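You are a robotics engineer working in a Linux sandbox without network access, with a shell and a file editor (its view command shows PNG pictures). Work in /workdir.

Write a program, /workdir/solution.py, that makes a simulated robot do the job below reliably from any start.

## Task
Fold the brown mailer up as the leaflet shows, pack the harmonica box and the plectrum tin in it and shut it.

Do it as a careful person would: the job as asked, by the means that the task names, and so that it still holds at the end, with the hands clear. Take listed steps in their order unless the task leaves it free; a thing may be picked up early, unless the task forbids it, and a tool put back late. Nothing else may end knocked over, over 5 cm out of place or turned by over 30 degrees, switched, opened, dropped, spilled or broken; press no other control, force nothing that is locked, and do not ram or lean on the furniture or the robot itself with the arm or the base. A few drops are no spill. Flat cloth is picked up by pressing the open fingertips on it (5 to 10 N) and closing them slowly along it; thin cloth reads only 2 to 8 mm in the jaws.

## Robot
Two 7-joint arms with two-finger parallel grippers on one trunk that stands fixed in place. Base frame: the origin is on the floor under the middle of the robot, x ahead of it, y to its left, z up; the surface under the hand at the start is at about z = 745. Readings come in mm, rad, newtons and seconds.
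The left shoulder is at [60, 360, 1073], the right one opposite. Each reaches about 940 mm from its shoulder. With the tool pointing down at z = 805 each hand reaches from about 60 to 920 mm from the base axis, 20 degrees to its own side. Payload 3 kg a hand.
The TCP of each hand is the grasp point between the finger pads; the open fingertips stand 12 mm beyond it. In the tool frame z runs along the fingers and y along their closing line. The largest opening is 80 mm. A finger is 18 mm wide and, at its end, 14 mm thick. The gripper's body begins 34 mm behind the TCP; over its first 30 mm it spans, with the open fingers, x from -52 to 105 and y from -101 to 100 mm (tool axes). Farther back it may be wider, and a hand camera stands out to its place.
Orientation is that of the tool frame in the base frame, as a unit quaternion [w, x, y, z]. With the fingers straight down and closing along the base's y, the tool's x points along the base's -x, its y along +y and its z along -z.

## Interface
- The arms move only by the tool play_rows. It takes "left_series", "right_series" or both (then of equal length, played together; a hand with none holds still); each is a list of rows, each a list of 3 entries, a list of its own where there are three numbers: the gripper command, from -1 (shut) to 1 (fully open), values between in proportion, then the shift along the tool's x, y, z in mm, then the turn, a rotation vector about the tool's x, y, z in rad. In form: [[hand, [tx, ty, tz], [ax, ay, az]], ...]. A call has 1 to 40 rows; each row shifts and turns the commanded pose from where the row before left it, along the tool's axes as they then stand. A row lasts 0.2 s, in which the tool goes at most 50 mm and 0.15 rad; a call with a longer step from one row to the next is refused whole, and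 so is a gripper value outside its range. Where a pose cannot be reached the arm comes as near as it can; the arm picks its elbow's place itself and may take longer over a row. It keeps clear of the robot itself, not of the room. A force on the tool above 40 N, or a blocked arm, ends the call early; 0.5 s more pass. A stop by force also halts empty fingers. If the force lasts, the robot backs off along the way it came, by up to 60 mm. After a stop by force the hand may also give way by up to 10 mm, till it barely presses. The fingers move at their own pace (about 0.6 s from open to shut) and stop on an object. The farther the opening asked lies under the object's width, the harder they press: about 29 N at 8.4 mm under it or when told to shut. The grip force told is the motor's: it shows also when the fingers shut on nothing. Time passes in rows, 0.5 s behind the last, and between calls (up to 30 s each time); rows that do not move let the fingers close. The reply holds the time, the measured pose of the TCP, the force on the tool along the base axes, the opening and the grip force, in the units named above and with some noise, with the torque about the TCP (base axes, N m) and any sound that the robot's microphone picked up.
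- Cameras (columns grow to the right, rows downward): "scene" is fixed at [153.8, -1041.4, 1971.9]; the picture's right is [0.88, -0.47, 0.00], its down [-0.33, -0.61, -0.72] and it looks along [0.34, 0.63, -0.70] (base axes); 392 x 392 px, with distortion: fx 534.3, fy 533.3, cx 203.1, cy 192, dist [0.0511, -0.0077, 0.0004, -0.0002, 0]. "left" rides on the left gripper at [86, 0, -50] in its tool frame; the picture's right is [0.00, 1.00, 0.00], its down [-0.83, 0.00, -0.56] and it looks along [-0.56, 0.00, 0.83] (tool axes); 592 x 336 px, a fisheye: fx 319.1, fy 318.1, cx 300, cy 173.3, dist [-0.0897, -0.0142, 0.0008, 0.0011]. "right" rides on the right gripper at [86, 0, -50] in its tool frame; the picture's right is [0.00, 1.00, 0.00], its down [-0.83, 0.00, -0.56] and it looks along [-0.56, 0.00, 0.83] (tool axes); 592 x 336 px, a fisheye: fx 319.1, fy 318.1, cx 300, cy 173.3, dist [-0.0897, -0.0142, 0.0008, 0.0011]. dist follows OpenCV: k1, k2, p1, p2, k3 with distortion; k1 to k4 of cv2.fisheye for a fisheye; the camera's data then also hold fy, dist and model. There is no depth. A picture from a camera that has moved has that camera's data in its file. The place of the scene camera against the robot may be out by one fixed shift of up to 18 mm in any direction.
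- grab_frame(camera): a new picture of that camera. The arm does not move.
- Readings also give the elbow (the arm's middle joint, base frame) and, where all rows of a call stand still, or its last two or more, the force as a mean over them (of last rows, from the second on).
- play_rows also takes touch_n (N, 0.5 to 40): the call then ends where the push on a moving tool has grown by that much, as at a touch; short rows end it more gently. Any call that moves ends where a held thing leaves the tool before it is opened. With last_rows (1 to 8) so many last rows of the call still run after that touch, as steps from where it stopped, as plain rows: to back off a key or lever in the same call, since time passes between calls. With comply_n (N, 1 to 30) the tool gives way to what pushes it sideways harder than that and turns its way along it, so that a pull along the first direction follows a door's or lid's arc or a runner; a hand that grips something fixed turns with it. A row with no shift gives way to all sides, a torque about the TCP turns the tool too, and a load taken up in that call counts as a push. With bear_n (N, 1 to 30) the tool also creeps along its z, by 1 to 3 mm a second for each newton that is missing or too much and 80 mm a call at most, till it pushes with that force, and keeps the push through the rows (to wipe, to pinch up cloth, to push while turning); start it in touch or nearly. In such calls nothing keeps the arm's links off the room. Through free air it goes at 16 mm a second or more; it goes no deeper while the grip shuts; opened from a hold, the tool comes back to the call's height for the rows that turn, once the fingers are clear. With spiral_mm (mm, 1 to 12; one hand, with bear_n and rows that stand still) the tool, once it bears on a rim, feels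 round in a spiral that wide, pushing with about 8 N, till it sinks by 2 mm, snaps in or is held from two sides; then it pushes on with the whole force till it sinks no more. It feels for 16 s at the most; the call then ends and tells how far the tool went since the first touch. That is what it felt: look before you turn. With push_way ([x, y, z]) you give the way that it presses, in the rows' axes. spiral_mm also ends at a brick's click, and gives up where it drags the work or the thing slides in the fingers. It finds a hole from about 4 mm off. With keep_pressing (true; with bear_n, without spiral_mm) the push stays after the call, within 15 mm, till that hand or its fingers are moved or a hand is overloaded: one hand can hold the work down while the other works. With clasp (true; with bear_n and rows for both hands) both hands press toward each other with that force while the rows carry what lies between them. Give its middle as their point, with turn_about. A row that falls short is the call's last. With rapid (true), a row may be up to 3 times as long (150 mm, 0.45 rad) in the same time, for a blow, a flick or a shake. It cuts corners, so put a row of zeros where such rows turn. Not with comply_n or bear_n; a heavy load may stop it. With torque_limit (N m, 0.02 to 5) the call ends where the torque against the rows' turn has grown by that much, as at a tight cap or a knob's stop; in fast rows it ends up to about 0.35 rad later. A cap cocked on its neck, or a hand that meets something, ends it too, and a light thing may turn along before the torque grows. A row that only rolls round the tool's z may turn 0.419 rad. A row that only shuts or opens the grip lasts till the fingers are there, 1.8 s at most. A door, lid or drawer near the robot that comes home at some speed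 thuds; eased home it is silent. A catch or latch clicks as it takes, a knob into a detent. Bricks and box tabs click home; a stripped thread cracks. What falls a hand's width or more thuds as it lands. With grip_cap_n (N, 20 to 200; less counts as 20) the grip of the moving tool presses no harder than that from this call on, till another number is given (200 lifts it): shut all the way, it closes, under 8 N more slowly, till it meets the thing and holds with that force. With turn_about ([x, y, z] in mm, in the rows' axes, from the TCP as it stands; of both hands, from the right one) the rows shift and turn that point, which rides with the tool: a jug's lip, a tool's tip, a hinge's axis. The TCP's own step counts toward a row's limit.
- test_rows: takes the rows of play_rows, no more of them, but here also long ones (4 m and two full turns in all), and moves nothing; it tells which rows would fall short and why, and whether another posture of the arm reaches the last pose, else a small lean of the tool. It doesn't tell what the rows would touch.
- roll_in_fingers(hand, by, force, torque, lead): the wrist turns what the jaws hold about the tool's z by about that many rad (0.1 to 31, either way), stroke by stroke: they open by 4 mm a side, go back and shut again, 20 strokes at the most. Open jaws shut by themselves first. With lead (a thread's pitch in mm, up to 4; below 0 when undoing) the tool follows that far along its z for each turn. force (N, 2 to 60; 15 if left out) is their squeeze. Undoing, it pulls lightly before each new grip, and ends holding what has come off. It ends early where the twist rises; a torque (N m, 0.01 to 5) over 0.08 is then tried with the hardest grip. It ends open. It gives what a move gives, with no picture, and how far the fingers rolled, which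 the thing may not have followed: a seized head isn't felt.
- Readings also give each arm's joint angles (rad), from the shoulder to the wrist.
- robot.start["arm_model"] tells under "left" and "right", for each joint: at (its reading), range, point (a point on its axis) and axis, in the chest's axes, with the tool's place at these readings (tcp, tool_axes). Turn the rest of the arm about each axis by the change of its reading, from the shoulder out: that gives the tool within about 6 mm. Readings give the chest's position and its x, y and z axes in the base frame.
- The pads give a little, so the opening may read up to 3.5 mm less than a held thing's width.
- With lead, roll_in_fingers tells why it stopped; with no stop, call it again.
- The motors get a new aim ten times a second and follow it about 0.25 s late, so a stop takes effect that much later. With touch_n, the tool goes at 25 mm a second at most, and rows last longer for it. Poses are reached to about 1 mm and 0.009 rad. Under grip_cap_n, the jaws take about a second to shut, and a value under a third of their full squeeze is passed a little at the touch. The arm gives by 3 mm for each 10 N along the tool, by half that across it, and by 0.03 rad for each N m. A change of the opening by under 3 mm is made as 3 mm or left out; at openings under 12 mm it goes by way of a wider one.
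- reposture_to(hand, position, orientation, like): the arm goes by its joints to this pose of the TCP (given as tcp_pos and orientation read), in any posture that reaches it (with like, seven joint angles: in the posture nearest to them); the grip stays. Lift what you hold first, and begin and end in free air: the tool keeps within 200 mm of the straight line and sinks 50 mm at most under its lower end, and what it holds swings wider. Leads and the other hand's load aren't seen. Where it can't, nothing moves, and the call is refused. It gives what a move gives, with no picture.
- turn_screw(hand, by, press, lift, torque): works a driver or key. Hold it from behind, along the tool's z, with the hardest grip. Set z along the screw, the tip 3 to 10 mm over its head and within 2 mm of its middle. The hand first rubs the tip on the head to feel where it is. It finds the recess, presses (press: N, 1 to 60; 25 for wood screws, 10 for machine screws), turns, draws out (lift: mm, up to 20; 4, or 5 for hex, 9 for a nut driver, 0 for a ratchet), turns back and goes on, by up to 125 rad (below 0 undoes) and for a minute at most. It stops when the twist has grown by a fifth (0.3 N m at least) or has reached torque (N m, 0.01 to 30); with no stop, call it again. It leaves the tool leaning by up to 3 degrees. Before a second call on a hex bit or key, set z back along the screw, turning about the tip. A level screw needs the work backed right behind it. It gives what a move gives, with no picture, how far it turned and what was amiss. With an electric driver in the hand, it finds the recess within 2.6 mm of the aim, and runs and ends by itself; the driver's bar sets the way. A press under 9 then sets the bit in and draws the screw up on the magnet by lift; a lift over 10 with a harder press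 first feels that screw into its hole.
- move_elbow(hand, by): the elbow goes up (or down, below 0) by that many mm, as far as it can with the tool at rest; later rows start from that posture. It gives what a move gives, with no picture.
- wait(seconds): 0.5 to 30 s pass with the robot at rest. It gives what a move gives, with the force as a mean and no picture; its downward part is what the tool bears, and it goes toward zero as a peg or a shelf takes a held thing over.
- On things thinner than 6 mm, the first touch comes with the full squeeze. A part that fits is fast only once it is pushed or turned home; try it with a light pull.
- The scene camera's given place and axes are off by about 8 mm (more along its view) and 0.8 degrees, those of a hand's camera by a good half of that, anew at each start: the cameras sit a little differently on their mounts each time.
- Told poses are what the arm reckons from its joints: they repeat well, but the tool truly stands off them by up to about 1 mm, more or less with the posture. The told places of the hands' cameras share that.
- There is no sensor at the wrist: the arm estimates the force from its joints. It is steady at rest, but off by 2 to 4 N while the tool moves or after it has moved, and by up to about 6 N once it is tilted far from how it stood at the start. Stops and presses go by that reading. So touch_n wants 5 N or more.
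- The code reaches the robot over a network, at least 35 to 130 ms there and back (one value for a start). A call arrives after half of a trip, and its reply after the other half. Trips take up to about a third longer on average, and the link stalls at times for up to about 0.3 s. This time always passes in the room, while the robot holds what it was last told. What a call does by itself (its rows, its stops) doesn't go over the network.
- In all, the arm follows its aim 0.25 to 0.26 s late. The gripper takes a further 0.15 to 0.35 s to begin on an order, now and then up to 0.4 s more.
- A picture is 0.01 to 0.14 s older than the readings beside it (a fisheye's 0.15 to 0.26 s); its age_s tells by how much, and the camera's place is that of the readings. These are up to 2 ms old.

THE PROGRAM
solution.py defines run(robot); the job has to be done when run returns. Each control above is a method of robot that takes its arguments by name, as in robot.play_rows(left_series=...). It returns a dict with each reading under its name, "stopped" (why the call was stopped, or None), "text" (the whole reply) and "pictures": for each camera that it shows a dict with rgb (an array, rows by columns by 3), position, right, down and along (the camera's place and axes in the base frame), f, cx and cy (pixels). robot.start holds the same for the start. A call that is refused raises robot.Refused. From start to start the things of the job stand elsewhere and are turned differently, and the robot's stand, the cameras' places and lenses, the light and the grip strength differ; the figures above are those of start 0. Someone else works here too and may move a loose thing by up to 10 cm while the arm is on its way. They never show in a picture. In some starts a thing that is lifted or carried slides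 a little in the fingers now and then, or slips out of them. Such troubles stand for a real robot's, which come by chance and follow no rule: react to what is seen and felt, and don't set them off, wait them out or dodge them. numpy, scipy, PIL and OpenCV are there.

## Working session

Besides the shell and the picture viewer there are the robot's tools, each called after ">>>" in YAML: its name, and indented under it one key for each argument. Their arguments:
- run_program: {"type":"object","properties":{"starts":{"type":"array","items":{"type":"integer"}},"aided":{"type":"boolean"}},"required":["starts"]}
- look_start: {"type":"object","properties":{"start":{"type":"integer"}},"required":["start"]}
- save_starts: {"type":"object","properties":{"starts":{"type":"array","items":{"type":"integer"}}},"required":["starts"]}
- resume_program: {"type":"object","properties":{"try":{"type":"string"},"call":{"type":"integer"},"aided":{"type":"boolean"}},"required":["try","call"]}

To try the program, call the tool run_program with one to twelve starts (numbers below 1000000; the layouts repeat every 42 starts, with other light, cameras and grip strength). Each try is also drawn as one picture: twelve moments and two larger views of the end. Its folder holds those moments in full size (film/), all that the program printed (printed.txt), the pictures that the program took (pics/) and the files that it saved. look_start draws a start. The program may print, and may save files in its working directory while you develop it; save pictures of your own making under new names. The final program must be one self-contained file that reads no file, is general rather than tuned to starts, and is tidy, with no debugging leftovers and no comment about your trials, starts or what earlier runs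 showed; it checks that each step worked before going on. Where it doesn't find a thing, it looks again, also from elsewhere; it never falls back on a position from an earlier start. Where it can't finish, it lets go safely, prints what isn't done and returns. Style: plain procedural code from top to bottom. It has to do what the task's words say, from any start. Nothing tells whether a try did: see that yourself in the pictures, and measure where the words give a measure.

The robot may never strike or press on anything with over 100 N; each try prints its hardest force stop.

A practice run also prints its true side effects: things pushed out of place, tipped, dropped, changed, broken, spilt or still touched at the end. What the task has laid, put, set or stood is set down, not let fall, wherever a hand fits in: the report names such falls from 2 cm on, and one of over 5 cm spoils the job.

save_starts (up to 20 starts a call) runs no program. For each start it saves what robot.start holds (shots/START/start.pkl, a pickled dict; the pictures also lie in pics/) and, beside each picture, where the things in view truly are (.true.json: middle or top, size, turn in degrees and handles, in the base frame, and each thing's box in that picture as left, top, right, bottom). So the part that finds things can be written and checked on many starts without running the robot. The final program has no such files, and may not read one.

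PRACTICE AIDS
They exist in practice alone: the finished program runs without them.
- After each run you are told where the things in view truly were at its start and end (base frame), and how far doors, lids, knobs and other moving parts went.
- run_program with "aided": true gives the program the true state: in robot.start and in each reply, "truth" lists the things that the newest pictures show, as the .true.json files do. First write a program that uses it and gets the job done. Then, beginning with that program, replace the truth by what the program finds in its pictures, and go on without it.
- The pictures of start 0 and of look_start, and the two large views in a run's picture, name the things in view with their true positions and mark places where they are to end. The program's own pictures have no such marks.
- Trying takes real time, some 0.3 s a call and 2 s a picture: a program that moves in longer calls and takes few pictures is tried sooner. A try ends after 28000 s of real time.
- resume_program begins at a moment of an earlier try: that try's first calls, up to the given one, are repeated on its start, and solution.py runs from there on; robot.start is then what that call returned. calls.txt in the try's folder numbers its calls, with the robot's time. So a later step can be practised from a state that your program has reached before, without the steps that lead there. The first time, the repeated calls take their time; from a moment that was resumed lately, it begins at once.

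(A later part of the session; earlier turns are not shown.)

View /workdir/v/a.png

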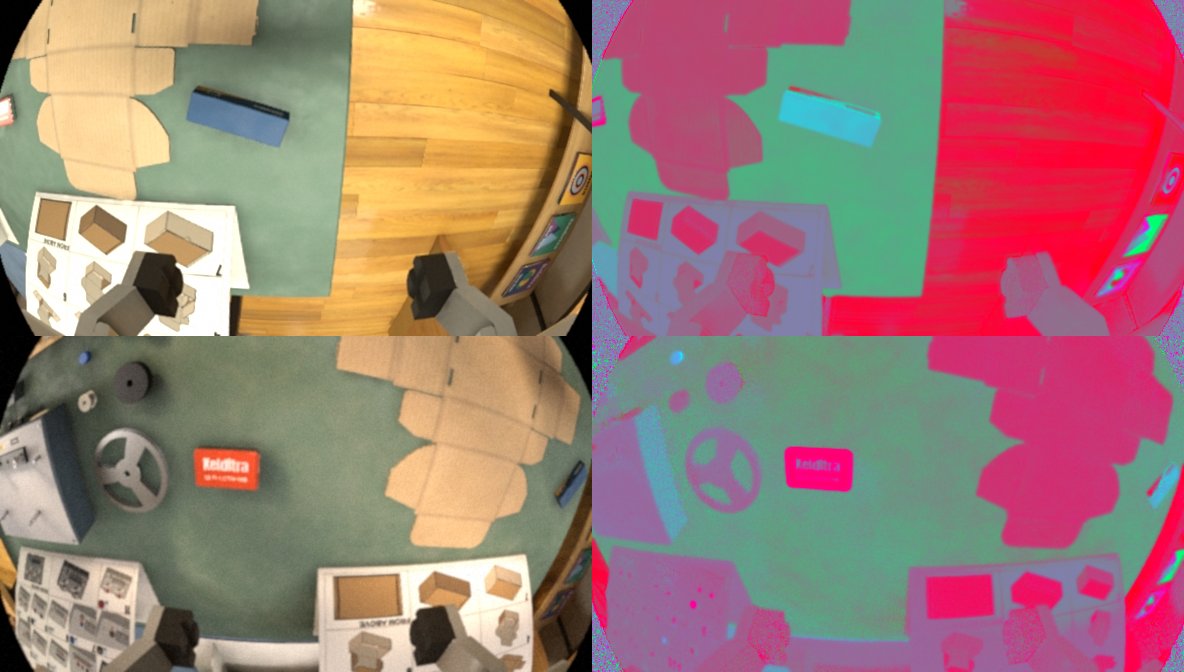

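```bash
cd /workdir && ls && wc -l x/*.py geo.py dev.py kin.py dry.py
```

```text
__pycache__
an
dev.py
dry.py
gd.py
geo.py
go
kin.py
layouts.pkl
lg
mk
oris.pkl
pics
runs
shots
solution.py
srch.py
srch2.py
srch3.py
start0
sweep.py
t1.py
v
x
   42 x/e1.py
   83 x/e2.py
   86 x/e3.py
   19 x/e4.py
   95 x/e5.py
  116 x/lib0.py
  133 x/lib1.py
    1 x/run.py
   63 x/s1.py
   58 x/s2.py
   68 x/s3.py
  107 geo.py
   26 dev.py
   38 kin.py
   47 dry.py
  982 total
```

```bash
cd /workdir && cat x/lib1.py x/s1.py
```

```text
import numpy as np, pickle, re
from scipy.spatial.transform import Rotation as Rot
A = np.array
np.set_printoptions(suppress=True, precision=1)
def print(*a):
    with open('log.txt', 'a') as f: f.write(' '.join(str(x) for x in a) + '\n')
def mat(q): return Rot.from_quat([q[1], q[2], q[3], q[0]]).as_matrix()
def quat(R):
    q = Rot.from_matrix(R).as_quat(); return [float(q[3]), float(q[0]), float(q[1]), float(q[2])]
def rx(a): return Rot.from_euler('x', a, degrees=True).as_matrix()
def ry(a): return Rot.from_euler('y', a, degrees=True).as_matrix()
def rz(a): return Rot.from_euler('z', a, degrees=True).as_matrix()
def ori(az, pitch=0, roll=0):
    """az: direction of the camera side (tool x) in the mailer frame; pitch>0 leans the body toward the camera side; roll>0 leans it toward tool +y"""
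    return rz(az) @ np.diag([1., -1, -1]) @ ry(-pitch) @ rx(roll)
class G: pass
def init(robot):
    G.rec = []; G.robot = robot; G.r = robot.start; G.T = {}; G.pics = []; G.cmd = {}; G.grip = {}
    note(robot.start)
    for h in ('left', 'right'):
        sync(h); G.grip[h] = -1 if G.r[h + '_gripper_force'] > 12 else G.r[h + '_grip_width'] / 40 - 1
def sync(h): G.cmd[h] = (A(G.r[h + '_tcp_pos']), mat(G.r[h + '_orientation']))
def note(r):
    if 'left_tcp_pos' in r: G.r = r
    for t in r.get('truth', []): G.T[t['name'].replace('brown mailer ', '')] = t
def frame(c=None, yaw=None):
    t = G.T['brown mailer']
    G.o = A(list((t['centre'] if c is None else c)[:2]) + [745.]); G.yaw = t['yaw'] if yaw is None else yaw; G.R = rz(G.yaw)
def loc(p): return G.R.T @ (A(p) - G.o)
G.sg = 1
def W(p, R, tip=(0, 0, 12), g=None, v=None):
    if G.sg < 0:
        p = A(p, float) * [-1, 1, 1]; R = np.diag([-1., 1, 1]) @ R @ np.diag([1., -1, 1]); tip = A(tip, float) * [1, -1, 1]
    return dict(p=G.o + G.R @ (A(p, float) - R @ A(tip, float)), R=G.R @ R, g=g, v=v)
def gw(w): return w / 40 - 1
def plan(h, ws, v):
    p, R = G.cmd[h]; g = G.grip[h]; segs = []
    for w in ws:
        vv = w['v'] or v
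        n = max(1, np.linalg.norm(w['p'] - p) / (vv * .2), Rot.from_matrix(R.T @ w['R']).magnitude() / min(.14, vv * .2 / 150))
        segs.append(int(np.ceil(n - 1e-6))); p, R = w['p'], w['R']
    return segs
def move(left=None, right=None, v=200, hold=0, say=None, soft=False, **kw):
    if G.sg < 0: left, right = right, left
    ws = {h: ([w] if isinstance(w, dict) else w) for h, w in (('left', left), ('right', right)) if w is not None}
    segs = {h: plan(h, ws[h], v) for h in ws}
    if len(ws) == 2 and len(ws['left']) == len(ws['right']):
        m = [max(a, b) for a, b in zip(segs['left'], segs['right'])]; segs = dict(left=m, right=m)
    rows = {}
    for h in ws:
        p, R = G.cmd[h]; g = G.grip[h]; rows[h] = []
        for w, n in zip(ws[h], segs[h]):
            if w['g'] is not None: g = gw(w['g'])
            rv = Rot.from_matrix(R.T @ w['R']).as_rotvec()
            for i in range(n):
                Ri = R @ Rot.from_rotvec(rv * i / n).as_matrix()
                rows[h].append([float(g), (Ri.T @ (w['p'] - p) / n).tolist(), (rv / n).tolist()])
            p, R = w['p'], w['R']
        G.cmd[h] = (p, R); G.grip[h] = g
    N = max(len(r) for r in rows.values()) + hold
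    for h in rows: rows[h] += [[float(G.grip[h]), [0, 0, 0], [0, 0, 0]]] * (N - len(rows[h]))
    for i in range(0, N, 40):
        r = G.robot.play_rows(**{h + '_series': rows[h][i:i + 40] for h in rows}, **kw); note(r)
        extra = [l for l in r['text'].split('\n') if not l.startswith(('left_', 'right_', 'chest', 'time_s', 'left joints', 'right joints', 'stops so far'))]
        if any(extra): print('   !!', [re.sub(r'out of reach, approached as far as the arm can|the arm would|\(1 is at the shoulder.*?\)', '', e)[:100] for e in extra])
        if r['stopped'] or any('out of reach' in k for k in r):
            if not soft: status('stopped ' + (say or ''), list(ws)); raise Stop(str(r['stopped'])[:60])
            for h in rows: sync(h)
            break
    if say is not None: status(say, list(ws))
    return r
def status(say='', hands=('left', 'right')):
    s = '%d %.0fs %s' % (len(G.rec), G.r['time_s'], say)
    for h in hands:
        e = G.R.T @ (A(G.r[h + '_tcp_pos']) - G.cmd[h][0]); F = G.R.T @ A(G.r[h + '_wrist_force']); w = G.r[h + '_grip_width']
        s += ' |%s F%d,%d,%d' % (h[0], *np.round(F))
        if np.linalg.norm(e) > 2.5: s += ' e%d,%d,%d' % tuple(np.round(e))
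        if abs(w - 40 * G.grip[h] - 40) > 1.2: s += ' w%.1f' % w
    if len(hands) and abs(G.r['left_elbow'][1]) + abs(G.r['right_elbow'][1]) < 520: s += ' elb%d,%d' % (G.r['left_elbow'][1], G.r['right_elbow'][1])
    a = now(); old = G.rec[-1]['ang'] if G.rec else {}
    s += ' > ' + ' '.join('%s=%.0f' % (k, a[k]) for k in a if abs(a[k] - old.get(k, 0)) > 1.5)
    m = G.T['brown mailer']; c = loc(m['centre']) - [0, 0, 1]; dy = (m['yaw'] - G.yaw + 180) % 360 - 180
    if np.abs(c).max() > 1.6 or abs(dy) > 1 or m['tilt'] > 1: s += ' M%d,%d,%d y%d t%d' % (*np.round(c), dy, m['tilt'])
    G.rec.append(dict(say=say, ang=a, T=dict(G.T), o=G.o, R=G.R, r={k: v for k, v in G.r.items() if k.startswith(('left', 'right', 'time'))}))
    print(s)
SH = {'front wall': 'F', 'back wall': 'B', 'left front ear': 'lfe', 'right front ear': 'rfe', 'left back ear': 'lbe', 'right back ear': 'rbe', 'left outer wall': 'lo', 'left wall top': 'lt', 'left inner wall': 'li', 'right outer wall': 'ro', 'right wall top': 'rt', 'right inner wall': 'ri', 'lid': 'L', 'left lid wing': 'lw', 'right lid wing': 'rw', 'tuck flap': 'T'}
def now(): return {SH[k]: G.T[k]['now'] for k in SH if k in G.T}
def ang(k):
    if G.sg < 0 and k[0] in 'lr': k = {'l': 'r', 'r': 'l'}[k[0]] + k[1:]
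    return now()[k]
def need(k, lo, hi):
    if not lo <= ang(k) <= hi: raise Stop('%s=%.0f not in %d..%d' % (k, ang(k), lo, hi))
class Stop(Exception): pass
def snap(c='scene'):
    r = G.robot.grab_frame(camera=c); note(r); G.pics.append(r['pictures'][c]); return r['pictures'][c]
def wait(s): note(G.robot.wait(seconds=s))
def variant():
    x = G.robot.start['pictures']['scene']['position'][0]
    return int(np.argmin(np.abs(A([153.2, 234.1, 169.7, -116.5, 273.0, 258.9, 242.8]) - x)))
def real(h): return h if G.sg > 0 else {'left': 'right', 'right': 'left'}[h]
def here(h, d=(0, 0, 0), g=None, v=None):
    p, R = G.cmd[real(h)]; return dict(p=p + G.R @ (A(d, float) * [G.sg, 1, 1]), R=R, g=g, v=v)
def stages(robot, todo):
    init(robot); frame()
    try:
        for f, sg in todo:
            G.sg = sg; frame(); f(); print('#### end', f.__name__, sg, 't=%.1f' % G.r['time_s'], ' '.join('%s=%.0f' % kv for kv in now().items() if abs(kv[1]) > 1))
    except Stop as e:
        print('STOP', e); snap()
    finally:
        pickle.dump(G.rec, open('rec.pkl', 'wb'))
def cs(a): return np.cos(np.radians(a)), np.sin(np.radians(a))
def overview(h='left'):
    o = 'right' if h == 'left' else 'left'; sg = 1 if h == 'left' else -1
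    move(**{h: W([0, -110, 300], ori(-90)), o: W([sg * 380, -50, 300], ori(-90))}, hold=1); snap(h)
def shove(x):
    d = x - G.T['brown mailer']['centre'][0]; H = ori(-90); s = 1 if d < 0 else -1
    def both(y, z, v=None): return [W([k * 185, y, z], H, g=20, v=v) for k in (-1, 1)]
    def go(*ps, **kw): move([p[0] for p in ps], [p[1] for p in ps], **kw)
    go(both(s * 70, 60), both(s * 70, 6), hold=1); y = s * 60.5 + d
    go(both(s * 70, .6, 12), both(y, .6, 80), both(y + s * 8, 2), both(y + s * 8, 70)); frame()
def press(h, pts, R, f=15, z=3, g=None, say='hold', **other):
    x, y = pts[-1][:2]
    move(**{h: [W(p, R, g=g) for p in pts] + [W([x, y, z + 7], R, g=g)]}, **other, hold=1); move(**{h: W([x, y, z + .5], R)}, v=11); move(**{h: here(h)}, hold=3, bear_n=f, keep_pressing=True, say=say); sync(real(h))
def elbow(h, by=150):
    h = real(h); a = A(G.r[h + '_elbow']); t = G.r['time_s']
    try: note(G.robot.move_elbow(hand=h, by=by))
    except G.robot.Refused as e: print('refused', e)
    print('   elbow', h, a, A(G.r[h + '_elbow']), '%.1fs' % (G.r['time_s'] - t))
def home(h, w):
    h = real(h); t = G.r['time_s']
    note(G.robot.reposture_to(hand=h, position=w['p'].tolist(), orientation=quat(w['R']), like=[-.4, .6, .7, 2.2, -.5, .6, .7])); sync(h)
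    print('   home', h, np.round(G.r[h + '_joint angles'], 1), A(G.r[h + '_elbow']), '%.1fs' % (G.r['time_s'] - t))
EDGE = 280
def look(): overview()
def pull(): shove(EDGE + 78); status('pulled')
def peg(t, x=54, dz=0, v=None):
    c, s = cs(t); off = np.interp(t, [15, 90, 120, 170], [9, 10, 10, 2]); r = 203
    return W([x, 56.5 + r * c + off * s, 1.5 + r * s - off * c + dz], ori(-90, 0, np.interp(t, [115, 165], [-62, -15])), (0, -40, 12), g=80, v=v)
def edge():
    H = ori(-90)
    move([W([-30, -108, 70], H, g=10), W([-30, -108, 8], H), W([-30, -108, -9], H, v=30)], [W([220, 200, 160], H), peg(14, 110, 30), peg(14, 100)], hold=1, say='seesaw')
    move(right=peg(14, v=60), say='under')
    move([W([-30, -108, 8], H, v=40), W([-30, -108, 35], H)], say='down')
    press('left', [[-15, -15, 35]], ori(-90, -5), g=80)
    move(right=[peg(t, v=120) for t in (30, 45, 60, 75)], say='B'); need('B', 55, 85)
    move(right=[peg(50), peg(30), peg(18), peg(18, 100), peg(18, 150, 40)], hold=1, say='B off')
def back():
    H = ori(-90, -3); d = np.clip(490, EDGE + 78, EDGE + 185) - G.T['brown mailer']['centre'][0]
    move([here('left', (0, 0, 12), v=60), W([0, 36, 9], H, g=80)], hold=1)
    move([W([0, 38, 2.8], H, v=15), W([0, 50 + d, 2.8], H, v=70), W([0, 46 + d, 2.8], H, v=40), W([0, 40 + d, 20], H, v=60), W([-20, 10 + d, 70], ori(-90))], hold=1, say='pushed')
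def wall(t, x, g, r=50, dz=0, v=None, lean=0, face=None):
    c, s = cs(t); return W([x, -56.5 - r * c, 1.5 + r * s + dz], rx(90 - (face or t)) @ ori(0 if x > 0 else 180, lean), (0, 0, 0), g=g, v=v)
def front():
    H = ori(-90); b = ang('B'); c, s = cs(b); p = A([40, 56.5 - 163 * c, 1.5 + 163 * s]); R = rx(32) @ ori(0); u = -R[:, 2]
    def Q(d, g, v=None): return W(p + u * d, R, (0, 0, 0), g=g, v=v)
    move([W([-40, 100, 60], H, g=80), W([-40, 98, 45 * np.tan(np.radians(b)) + 14], H), W([-40, 102, 4.5], H, v=40), W([-40, 102, 60], H), W([-200, 60, 120], H)], [W([220, 0, 190], ori(-45)), W([120, -120, 190], ori(0, 0, 20)), Q(70, 60)], say='tipped')
    move(right=[Q(0, 60, 80)], say='in'); move(right=Q(0, 0), hold=4, say='grip')
    move(right=[wall(62, 40, 0, dz=6), wall(75, 40, 0, dz=3), wall(90, 40, 0, dz=3)], v=80, hold=1, say='F90')
    move(right=[wall(t, 40, 0, dz=3) for t in (105, 115, 125)], v=100, hold=1, say='F125')
    move(right=[wall(t, 40, 0, dz=2) for t in (105, 85, 66)], v=150)
    move(right=wall(66, 40, 40, dz=2), hold=3, say='open')
    move(right=[wall(66, 40, 40, 110), W([200, -60, 170], ori(-30))], say='F off'); need('F', 55, 75)
def flap_hold(**other):
    press('left', [[-200, 0, 110], [-195, 0, 40]], ori(180, 15), g=70, **other)
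def over_b():
    t0 = ang('B') - 7
    flap_hold(right=[W([260, 100, 200], ori(-90)), peg(t0, 120, 30), peg(t0, 100)])
    move(right=peg(t0), v=60, say='under')
    for ts in ((35, 50, 65, 80, 95, 110), (125, 140), (146,), (152,)):
        move(right=[peg(t, v=150) for t in ts], hold=1, say='to %d' % ts[-1])
    move(right=[peg(t) for t in (140, 125, 110, 95, 80, 65)] + [peg(65, 170)], hold=1, say='B off'); need('B', 60, 105)
def ear_pose(side, th, e, r, o, d=38, off=0, v=None):
    c, s = cs(th); w = A([0, side * c, s]); m = A([0, -side * s, c]); c, s = cs(e); u = A([c, 0, 0]) + s * m; n = c * m - A([s, 0, 0]); R = ori(*o)
    V = A([[x, y, 12] for x in (-8.8, 8.8) for y in (-40, -53.2)]) @ R.T; h = V @ n; k = np.average(V, 0, np.exp((h - h.max()) / 2))
    p = A([85, side * 56.5, 1.5]) + r * w + d * u - k + n * (k @ n - h.max() - 1.5 - off)
    return W(p + w * max(0, 10 - (HULL @ R.T + p)[:, 2].min()) / w[2], R, (0, 0, 0), g=80, v=v)
HULL = A([[x, s * y, z] for s in (-1, 1) for x, y, z in ((9, 53, 12), (-9, 53, 12), (22, 100, -34), (-22, 100, -34), (29, 100, -48), (-29, 100, -48), (105, 22, -40))])
def ear_b():
    b = 67
    T = ((0, 24, (0, 30, -17)), (15, 22, (-15, 30, -20)), (30, 20, (-30, 28, -27)), (45, 17, (-45, 22, -30)), (60, 15, (-60, 20, -31)), (75, 15, (-68, 16, -34)), (90, 15, (-76, 10, -38)), (105, 15, (-85, 4, -41)), (120, 15, (-94, 0, -43)), (135, 14, (-105, 0, -43)), (155, 14, (-115, 0, -43)), (176, 15, (-122, 0, -43)))
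    def P(i, **k): return ear_pose(1, b + 8 * cs(T[i][0])[0], *T[i], **k)
    move(right=[W([300, 80, 150], ori(-45, 15)), ear_pose(1, b, *T[0], d=110, off=10), ear_pose(1, b, *T[0], d=70, off=10), ear_pose(1, b, *T[0], off=10, v=80)], say='behind')
    for a, z in ((0, 5), (5, 9), (9, 12)):
        move(right=[P(i, v=90) for i in range(a, z)], hold=1, say='ear %d' % T[z - 1][0])
    move(right=[P(i, off=2) for i in range(10, 3, -1)] + [P(4, off=12), W([220, 20, 130], ori(-90, 0, -20))], v=120, hold=1, say='ear off'); need('rbe', 55, 110)
def ear_f():
    b = ang('F')
    T = ((0, 24, (-135, 0, -32)), (15, 22, (-135, -4, -30)), (30, 20, (-130, -8, -30)), (45, 17, (-120, -14, -30)), (60, 15, (-110, -12, -30)), (75, 15, (-105, -10, -30)), (90, 15, (-105, -10, -30)), (105, 15, (-105, -10, -30)), (120, 15, (-105, -10, -25)), (135, 14, (-105, -10, -20)), (150, 14, (-105, -10, -18)))
    def P(i, **k): return ear_pose(-1, b + 8 * cs(T[i][0])[0], *T[i], **k)
    move(right=[W([240, -80, 120], ori(-120, 0, -25)), ear_pose(-1, b, *T[0], d=100, off=10), ear_pose(-1, b, *T[0], off=10, v=80)], say='before')
    for a, z in ((0, 5), (5, 9), (9, 11)):
        move(right=[P(i, v=90) for i in range(a, z)], hold=1, say='ear %d' % T[z - 1][0])
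    move(right=[P(i, off=2) for i in range(9, 3, -1)] + [P(4, off=12), W([220, -20, 130], ori(-90, 0, -20))], v=120, hold=1, say='ear off'); need('rfe', 55, 110)
def swap():
    move([here('left', (0, 0, 0)), W([-260, -20, 140], ori(-120, 5))], [here('right', (0, 0, 80), v=100), W([280, 0, 150], ori(-90))]); flap_hold()
```

```bash
cd /workdir && cat x/s2.py x/s3.py
```

```text
def push_b():
    def Q(t, x=40, dz=0): return peg(t, x, dz)
    move(right=[W([260, 100, 200], ori(-90)), Q(45, 150), Q(45, 54)]); move(right=[Q(t, 54) for t in (60, 80, 96)], hold=1, v=120, say='B up')
    move(right=[Q(t, 54) for t in (80, 60)] + [Q(60, 170), W([260, 0, 180], ori(-90))], hold=1, say='B off')
LEAN = 12
def FG(t, g=0, dz=.5, v=None, r=31, **k): return wall(t, -64 if G.sg > 0 else -63, g, r=r if G.sg > 0 else r + 8, dz=dz, lean=LEAN, v=v, **k)
def hold_f():
    home('left', W([-260, 0, 180], ori(-90)))
    move([W([-160, -30, 170], ori(-135, 10)), FG(72, 70, r=50, dz=70, face=82), FG(72, 70, r=50, dz=-2, face=82, v=80), FG(82, 24, r=50, v=60), FG(82, 10, r=38, v=60)], hold=1, say='at F')
    for r in (34, 32, 30): move(FG(82, 10, r=r, v=20), hold=2, say='r%d' % r)
    move(FG(82, r=30), hold=4, say='grip')
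    move(right=[here('right', (0, 0, 60), v=100), W([280, 0, 150], ori(-90))]); home('right', W([280, 0, 150], ori(-90)))
    move(right=[W([260, 100, 200], ori(-90)), peg(45, 150), peg(45)]); move(right=[peg(t) for t in (60, 80, 95)], hold=1, v=120, say='B up')
    move(FG(92, r=30, v=30), hold=1, say='F92')
    move(right=[peg(t) for t in (80, 60)] + [peg(60, 170), W([260, 0, 180], ori(-90))], hold=1, say='B off'); snap('right'); need('B', 80, 100)
def tilted(w, a, v=None):
    c = G.o + G.R @ A([-88 * G.sg, 0, 0.]); Q = G.R @ ry(-a * G.sg) @ G.R.T
    return dict(p=c + Q @ (w['p'] - c), R=Q @ w['R'], g=None, v=v)
RY = 3
def flap(t, r=116, v=None):
    c, s = cs(t); off = 1.5 + 14 * max(0, cs(60 - t)[1])
    return W([88 + r * c + off * s, -4, 1.5 + r * s - off * c], ori(-90, 9, -30), (0, 13.2, 12), g=0, v=v)
def roll_up():
    move(tilted(FG(92, r=30), 15, 40), [flap(25, 190), flap(19, 145)], hold=1, say='tilt')
    move(right=flap(19, v=60), say='under')
    move(FG(92, r=30, v=40), hold=1, say='down')
    for ts in ((30, 45), (60, 75, 90)): move(right=[flap(t, v=100) for t in ts], hold=1, say='up %d' % ts[-1])
def roll_over():
    def O(f, r, lean, g=46, v=None):
        c, s = cs(f); c2, s2 = cs(f / 2); R = ori(-90, np.interp(f, [75, 130], [9, 2]), -lean); n = A([c, 0, s]); V = A([[0, g / 2, 12], [0, g / 2 + 13.2, 12]])
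        h = V @ R.T @ n; tip = np.average(V, 0, np.exp(-(h - h.min()) / 1.5))
        return W(A([88 - 6.5 * s2 - r * s, np.interp(f, [75, 130], [-4, RY]), 65 + 6.5 * c2 + r * c]) + n * (1.5 + tip @ R.T @ n - h.min()), R, tip, g=g, v=v)
    move(right=[O(0, 46, 30, g) for g in (12, 24, 36, 46)], v=60)
    for q in (((15, 44, 30), (30, 43, 28), (45, 42, 26)), ((60, 42, 24), (75, 41, 22), (90, 38, 20)), ((105, 37, 16), (120, 40, 10)), ((135, 46, 4, 42),)):
        move(right=[O(*k) for k in q], v=60, hold=1, say='over %d' % q[-1][0])
    def C(z, g, x=None, v=None): return W([91 - g / 2 if x is None else x, RY, z], ori(-90, 1), g=g, v=v)
    for z, g in ((30, 34), (28, 26), (27, 18)): move(right=C(z, g), v=30, hold=2, say='close %d' % g)
    if abs(G.r[real('right') + '_grip_width'] - 18) > 4: raise Stop('jam')
def latch():
    def C(z, g, v=None): return W([84.8, RY, z], ori(-90, 1), g=g, v=v)
    def L(x, z, g, b=15): return W([x, RY, z], ori(-90, 1, b), g=g)
    clicks = 0
    for z in (15, 13, 12):
        move(right=[L(84, 27, 28, 8), L(86, 26, 32)], v=60, say='lean')
        r = move(right=L(90, 25, 0), v=15, hold=4, say='pinch', soft=True); clicks += str(r.get('heard')).count('click')
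        if G.r[real('right') + '_grip_width'] > 20: continue
        r = move(right=C(24, 4), v=50, hold=1, say='upright', soft=True); clicks += str(r.get('heard')).count('click')
        r = move(right=C(z, 4), v=8, hold=2, say='palm', soft=True); clicks += str(r.get('heard')).count('click')
        if clicks >= 2: break
    move(right=[C(24, 30, 30), C(24.1, 30, .3), C(100, 30, 100), W([220, 0, 150], ori(-90))], say='off')
    if clicks < 2: raise Stop('no click')
def free_f():
    move(here('left', g=30), hold=3, say='F free')
    move([here('left', (-8, 0, 70), v=120), W([-160, -30, 170], ori(-135, 10)), W([-280, 0, 150], ori(-90))])
def hold_f2():
    home('right', W([280, 0, 150], ori(-90))); home('left', W([-260, 0, 180], ori(-90)))
    move([W([-160, -30, 170], ori(-135, 10)), FG(85, 36, r=30, dz=70), FG(85, 36, r=30, v=80)], hold=1, say='at F')
    move(FG(85, r=30), hold=4, say='grip'); move(FG(92, r=30, v=30), hold=1, say='F92')
def wing():
    R = ori(0, 70); Y0 = 55; Z = 102
    def P(e, d=40, off=0, v=None):
        c, s = cs(e); n = A([-s, -c, 0]); V = A([[x, y, 12] for x in (-8.8, 8.8) for y in (40, 53.2)]) @ R.T; h = V @ n; k = np.average(V, 0, np.exp((h - h.max()) / 2))
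        p = A([77 + d * c, Y0 - d * s, 0]) - k + n * (k @ n - h.max() - 1.5 - off); p[2] = Z + 4
        return W(p, R, (0, 0, 0), g=80, v=v)
    def Q(y, g, x=55, v=None): return W([x, y, Z], R, g=g, v=v)
    move(right=[W([240, 60, 170], ori(-45, 35)), P(0, 100, 22), P(0, 36, 22)], say='behind')
    move(right=[P(e, d, v=90) for e, d in ((0, 36), (20, 38), (40, 40), (60, 40), (80, 40))], hold=1, say='wing 80')
    move(right=[P(e, d, v=90) for e, d in ((100, 40), (115, 38), (130, 33))], hold=1, say='wing 130')
    move(right=[Q(62, 60), Q(57, 40), Q(54, 20)], v=20, hold=2, say='closing')
    move(right=Q(53.5, 0), hold=4, say='pinch')
    move(right=[Q(53.5, 60), Q(53.6, 60, v=.2), Q(60, 80, 110, 80), Q(40, 80, 200)], say='wing off')
def top_hold(**other):
    R = ori(0, -70); tip = (-8.8, 0, 12)
    def P(x, z, v=None): return W([x, -10, z], R, tip, g=60, v=v)
    move([P(-190, 120), P(-86.5, 85), P(-86.5, 72, 60)], hold=1, **other); move(P(-86.5, 67), v=11)
    way = G.cmd[real('left')][1].T @ [0, 0, -1.]
    move(here('left'), hold=3, bear_n=18, keep_pressing=True, push_way=way.tolist(), say='top hold'); sync(real('left'))
def turn_top():
    home('left', W([-260, 0, 180], ori(-90))); move([W([-240, -10, 170], ori(-90) ), W([-220, -10, 150], ry(-35) @ ori(-45))]); top_hold()
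def tuck():
    R = ori(0)
    def P(l, g=None, up=0, v=None):
        c, s = cs(l); return W([0, np.interp(l, [-3, 30], [57, 61]) + 109.5 * s, 65 + 109.5 * c + 36 + up], R, (0, 0, 0), g=g, v=v)
    move(right=[W([200, 40, 260], ori(0, 20)), P(-3, 50, 60), P(-3, 50, v=100)], hold=1, say='at tuck')
    move(right=P(-3, 0), hold=4, say='grip')
    for ls in ((10, 25, 40), (55, 70, 85), (100, 108)): move(right=[P(l, v=110) for l in ls], hold=1, say='back %d' % ls[-1])
    move(right=[P(l, v=130) for l in (95, 80, 65, 55)], hold=1, say='rest')
    move(right=P(55, 40), hold=3); move(right=P(55, 40, 60), say='off')
def fetch(name, width, z):
    t = G.T[name]; c = loc(t['centre']) * [G.sg, 1, 1]; az = ((t['yaw'] - G.yaw) * G.sg + 160) % 180 - 160; R = ori(az); print(name, c, az, t['size'])
    move(right=[W([200, 100, 230], ori(-20)), W([c[0], c[1], 120], R, g=80), W([c[0], c[1], 40], R), W([c[0], c[1], z], R, v=80)], hold=1)
    move(right=here('right', g=width - 8), hold=4, say='has it')
    move(right=[W([c[0], c[1], 120], R), W([190, 0, 130], ori(az / 2))], say='lifted')
def item(name): t = G.T[name]; print('   ', name, loc(t['centre']), (t['yaw'] - G.yaw + 90) % 180 - 90, t['tilt'])
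def tin():
    fetch('plectrum tin', 51, 8); R = ori(0)
    move(right=[W([0, 2, 110], R), W([0, 2, 60], R, v=100)], say='over'); move(right=W([0, 2, 22], R), v=40, hold=1, say='down'); item('plectrum tin')
    move(right=here('right', g=55), hold=4, say='let go'); item('plectrum tin')
    Q = ori(0, 0, -7)
    def P(y, z, v=None): return W([0, y, z], Q, (0, -53.2, 12), g=80, v=v)
    move(right=[W([0, 2, 75], R, v=100), P(-35, 75), P(-35, 30, 100), P(-35, 17, 40)], hold=1, say='before')
    move(right=P(3, 15), v=40, hold=1, say='pushed'); item('plectrum tin')
    move(right=[P(-8, 18, 60), P(-8, 100), W([240, -10, 170], ori(-30))], say='off')
def free_top():
    move([here('left', (0, 0, 0)), here('left', (-20, 0, 25), v=80), W([-220, -10, 150], ry(-35) @ ori(-45)), W([-260, -10, 170], ori(-90))], say='free')
def harmonica():
    fetch('harmonica box', 34, 10); R = ori(0, 0, -3)
    move(right=[W([0, -14, 110], R), W([0, -14, 60], R, v=100)], say='over'); move(right=[W([0, -14, 40], R), W([0, -19, 26], R)], v=30, hold=1, say='down'); item('harmonica box')
    move(right=here('right', g=38), hold=4, say='let go'); item('harmonica box')
    move(right=[W([0, -14, 45], R, v=60), W([0, -14, 110], R), W([240, -10, 170], ori(-30))], say='off'); item('harmonica box'); item('plectrum tin')
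def lid_pose(L, T, rho, a=42, off=0, v=None, rear=1):
    apex = A([0, 56.5 - 109.5 * cs(L)[1], 65 + 109.5 * cs(L)[0]]); c, s = cs(L + T); u = A([0, -s, c]); n = A([0, c, s]); R = ori(0, 0, -rho)
    h = (A([[0, 0, 0], [0, 13.2, 0]]) @ R.T) @ n; p = apex + a * u - R @ [0, 6.6, 0] + n * (1.5 + off + h.mean() - h.min())
    m = A([0, *cs(L)]); g = 80 if L < 25 else min(80, (1.5 + rear - m @ (p - apex)) / cs(L + rho)[0])
    return W(p, R, (0, g / 2, 12), g=g, v=v)
def shut():
    sync(real('right')); R = ori(0, 0, -5)
    move(right=[W([170, 140, 210], ori(0), g=80), W([0, 220, 205], R), lid_pose(-58, 52, 5, off=10)], say='behind')
    for q in (((-55, 52, 5), (-40, 58, 10), (-25, 62, 15), (-10, 66, 18)), ((5, 70, 18), (18, 76, 15)), ((30, 84, 10), (40, 94, 0)), ((48, 105, -8), (54, 112, -12)), ((60, 113, -15), (66, 111, -15))):
        move(right=[lid_pose(*k, v=80) for k in q], hold=1, say='L%d T%d' % q[-1][:2])
    g = 40 * G.grip[real('right')] + 40; R = ori(0, 0, 15)
    def P(L, r, v=None): c, s = cs(L); return W([0, 56.5 - r * s + 1.5 * c, 65 + r * c + 1.5 * s], R, (0, -g / 2, 12), v=v)
    r = (56.5 + 64 - g * cs(15)[0]) / cs(70)[1]; print(g, r)
    move(right=[P(68, r + 3, 30), P(75, r, 40)], hold=1, say='L75')
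    for L in (83, 90, 92): move(right=P(L, r, 25), hold=1, say='L%d' % L)
    move(right=[P(88, r, 10), P(80, r, 20)], hold=2, say='ease'); move(right=[here('right', (0, -5, 70)), W([240, -10, 200], ori(-30))], say='off'); wait(3); status('later')
```

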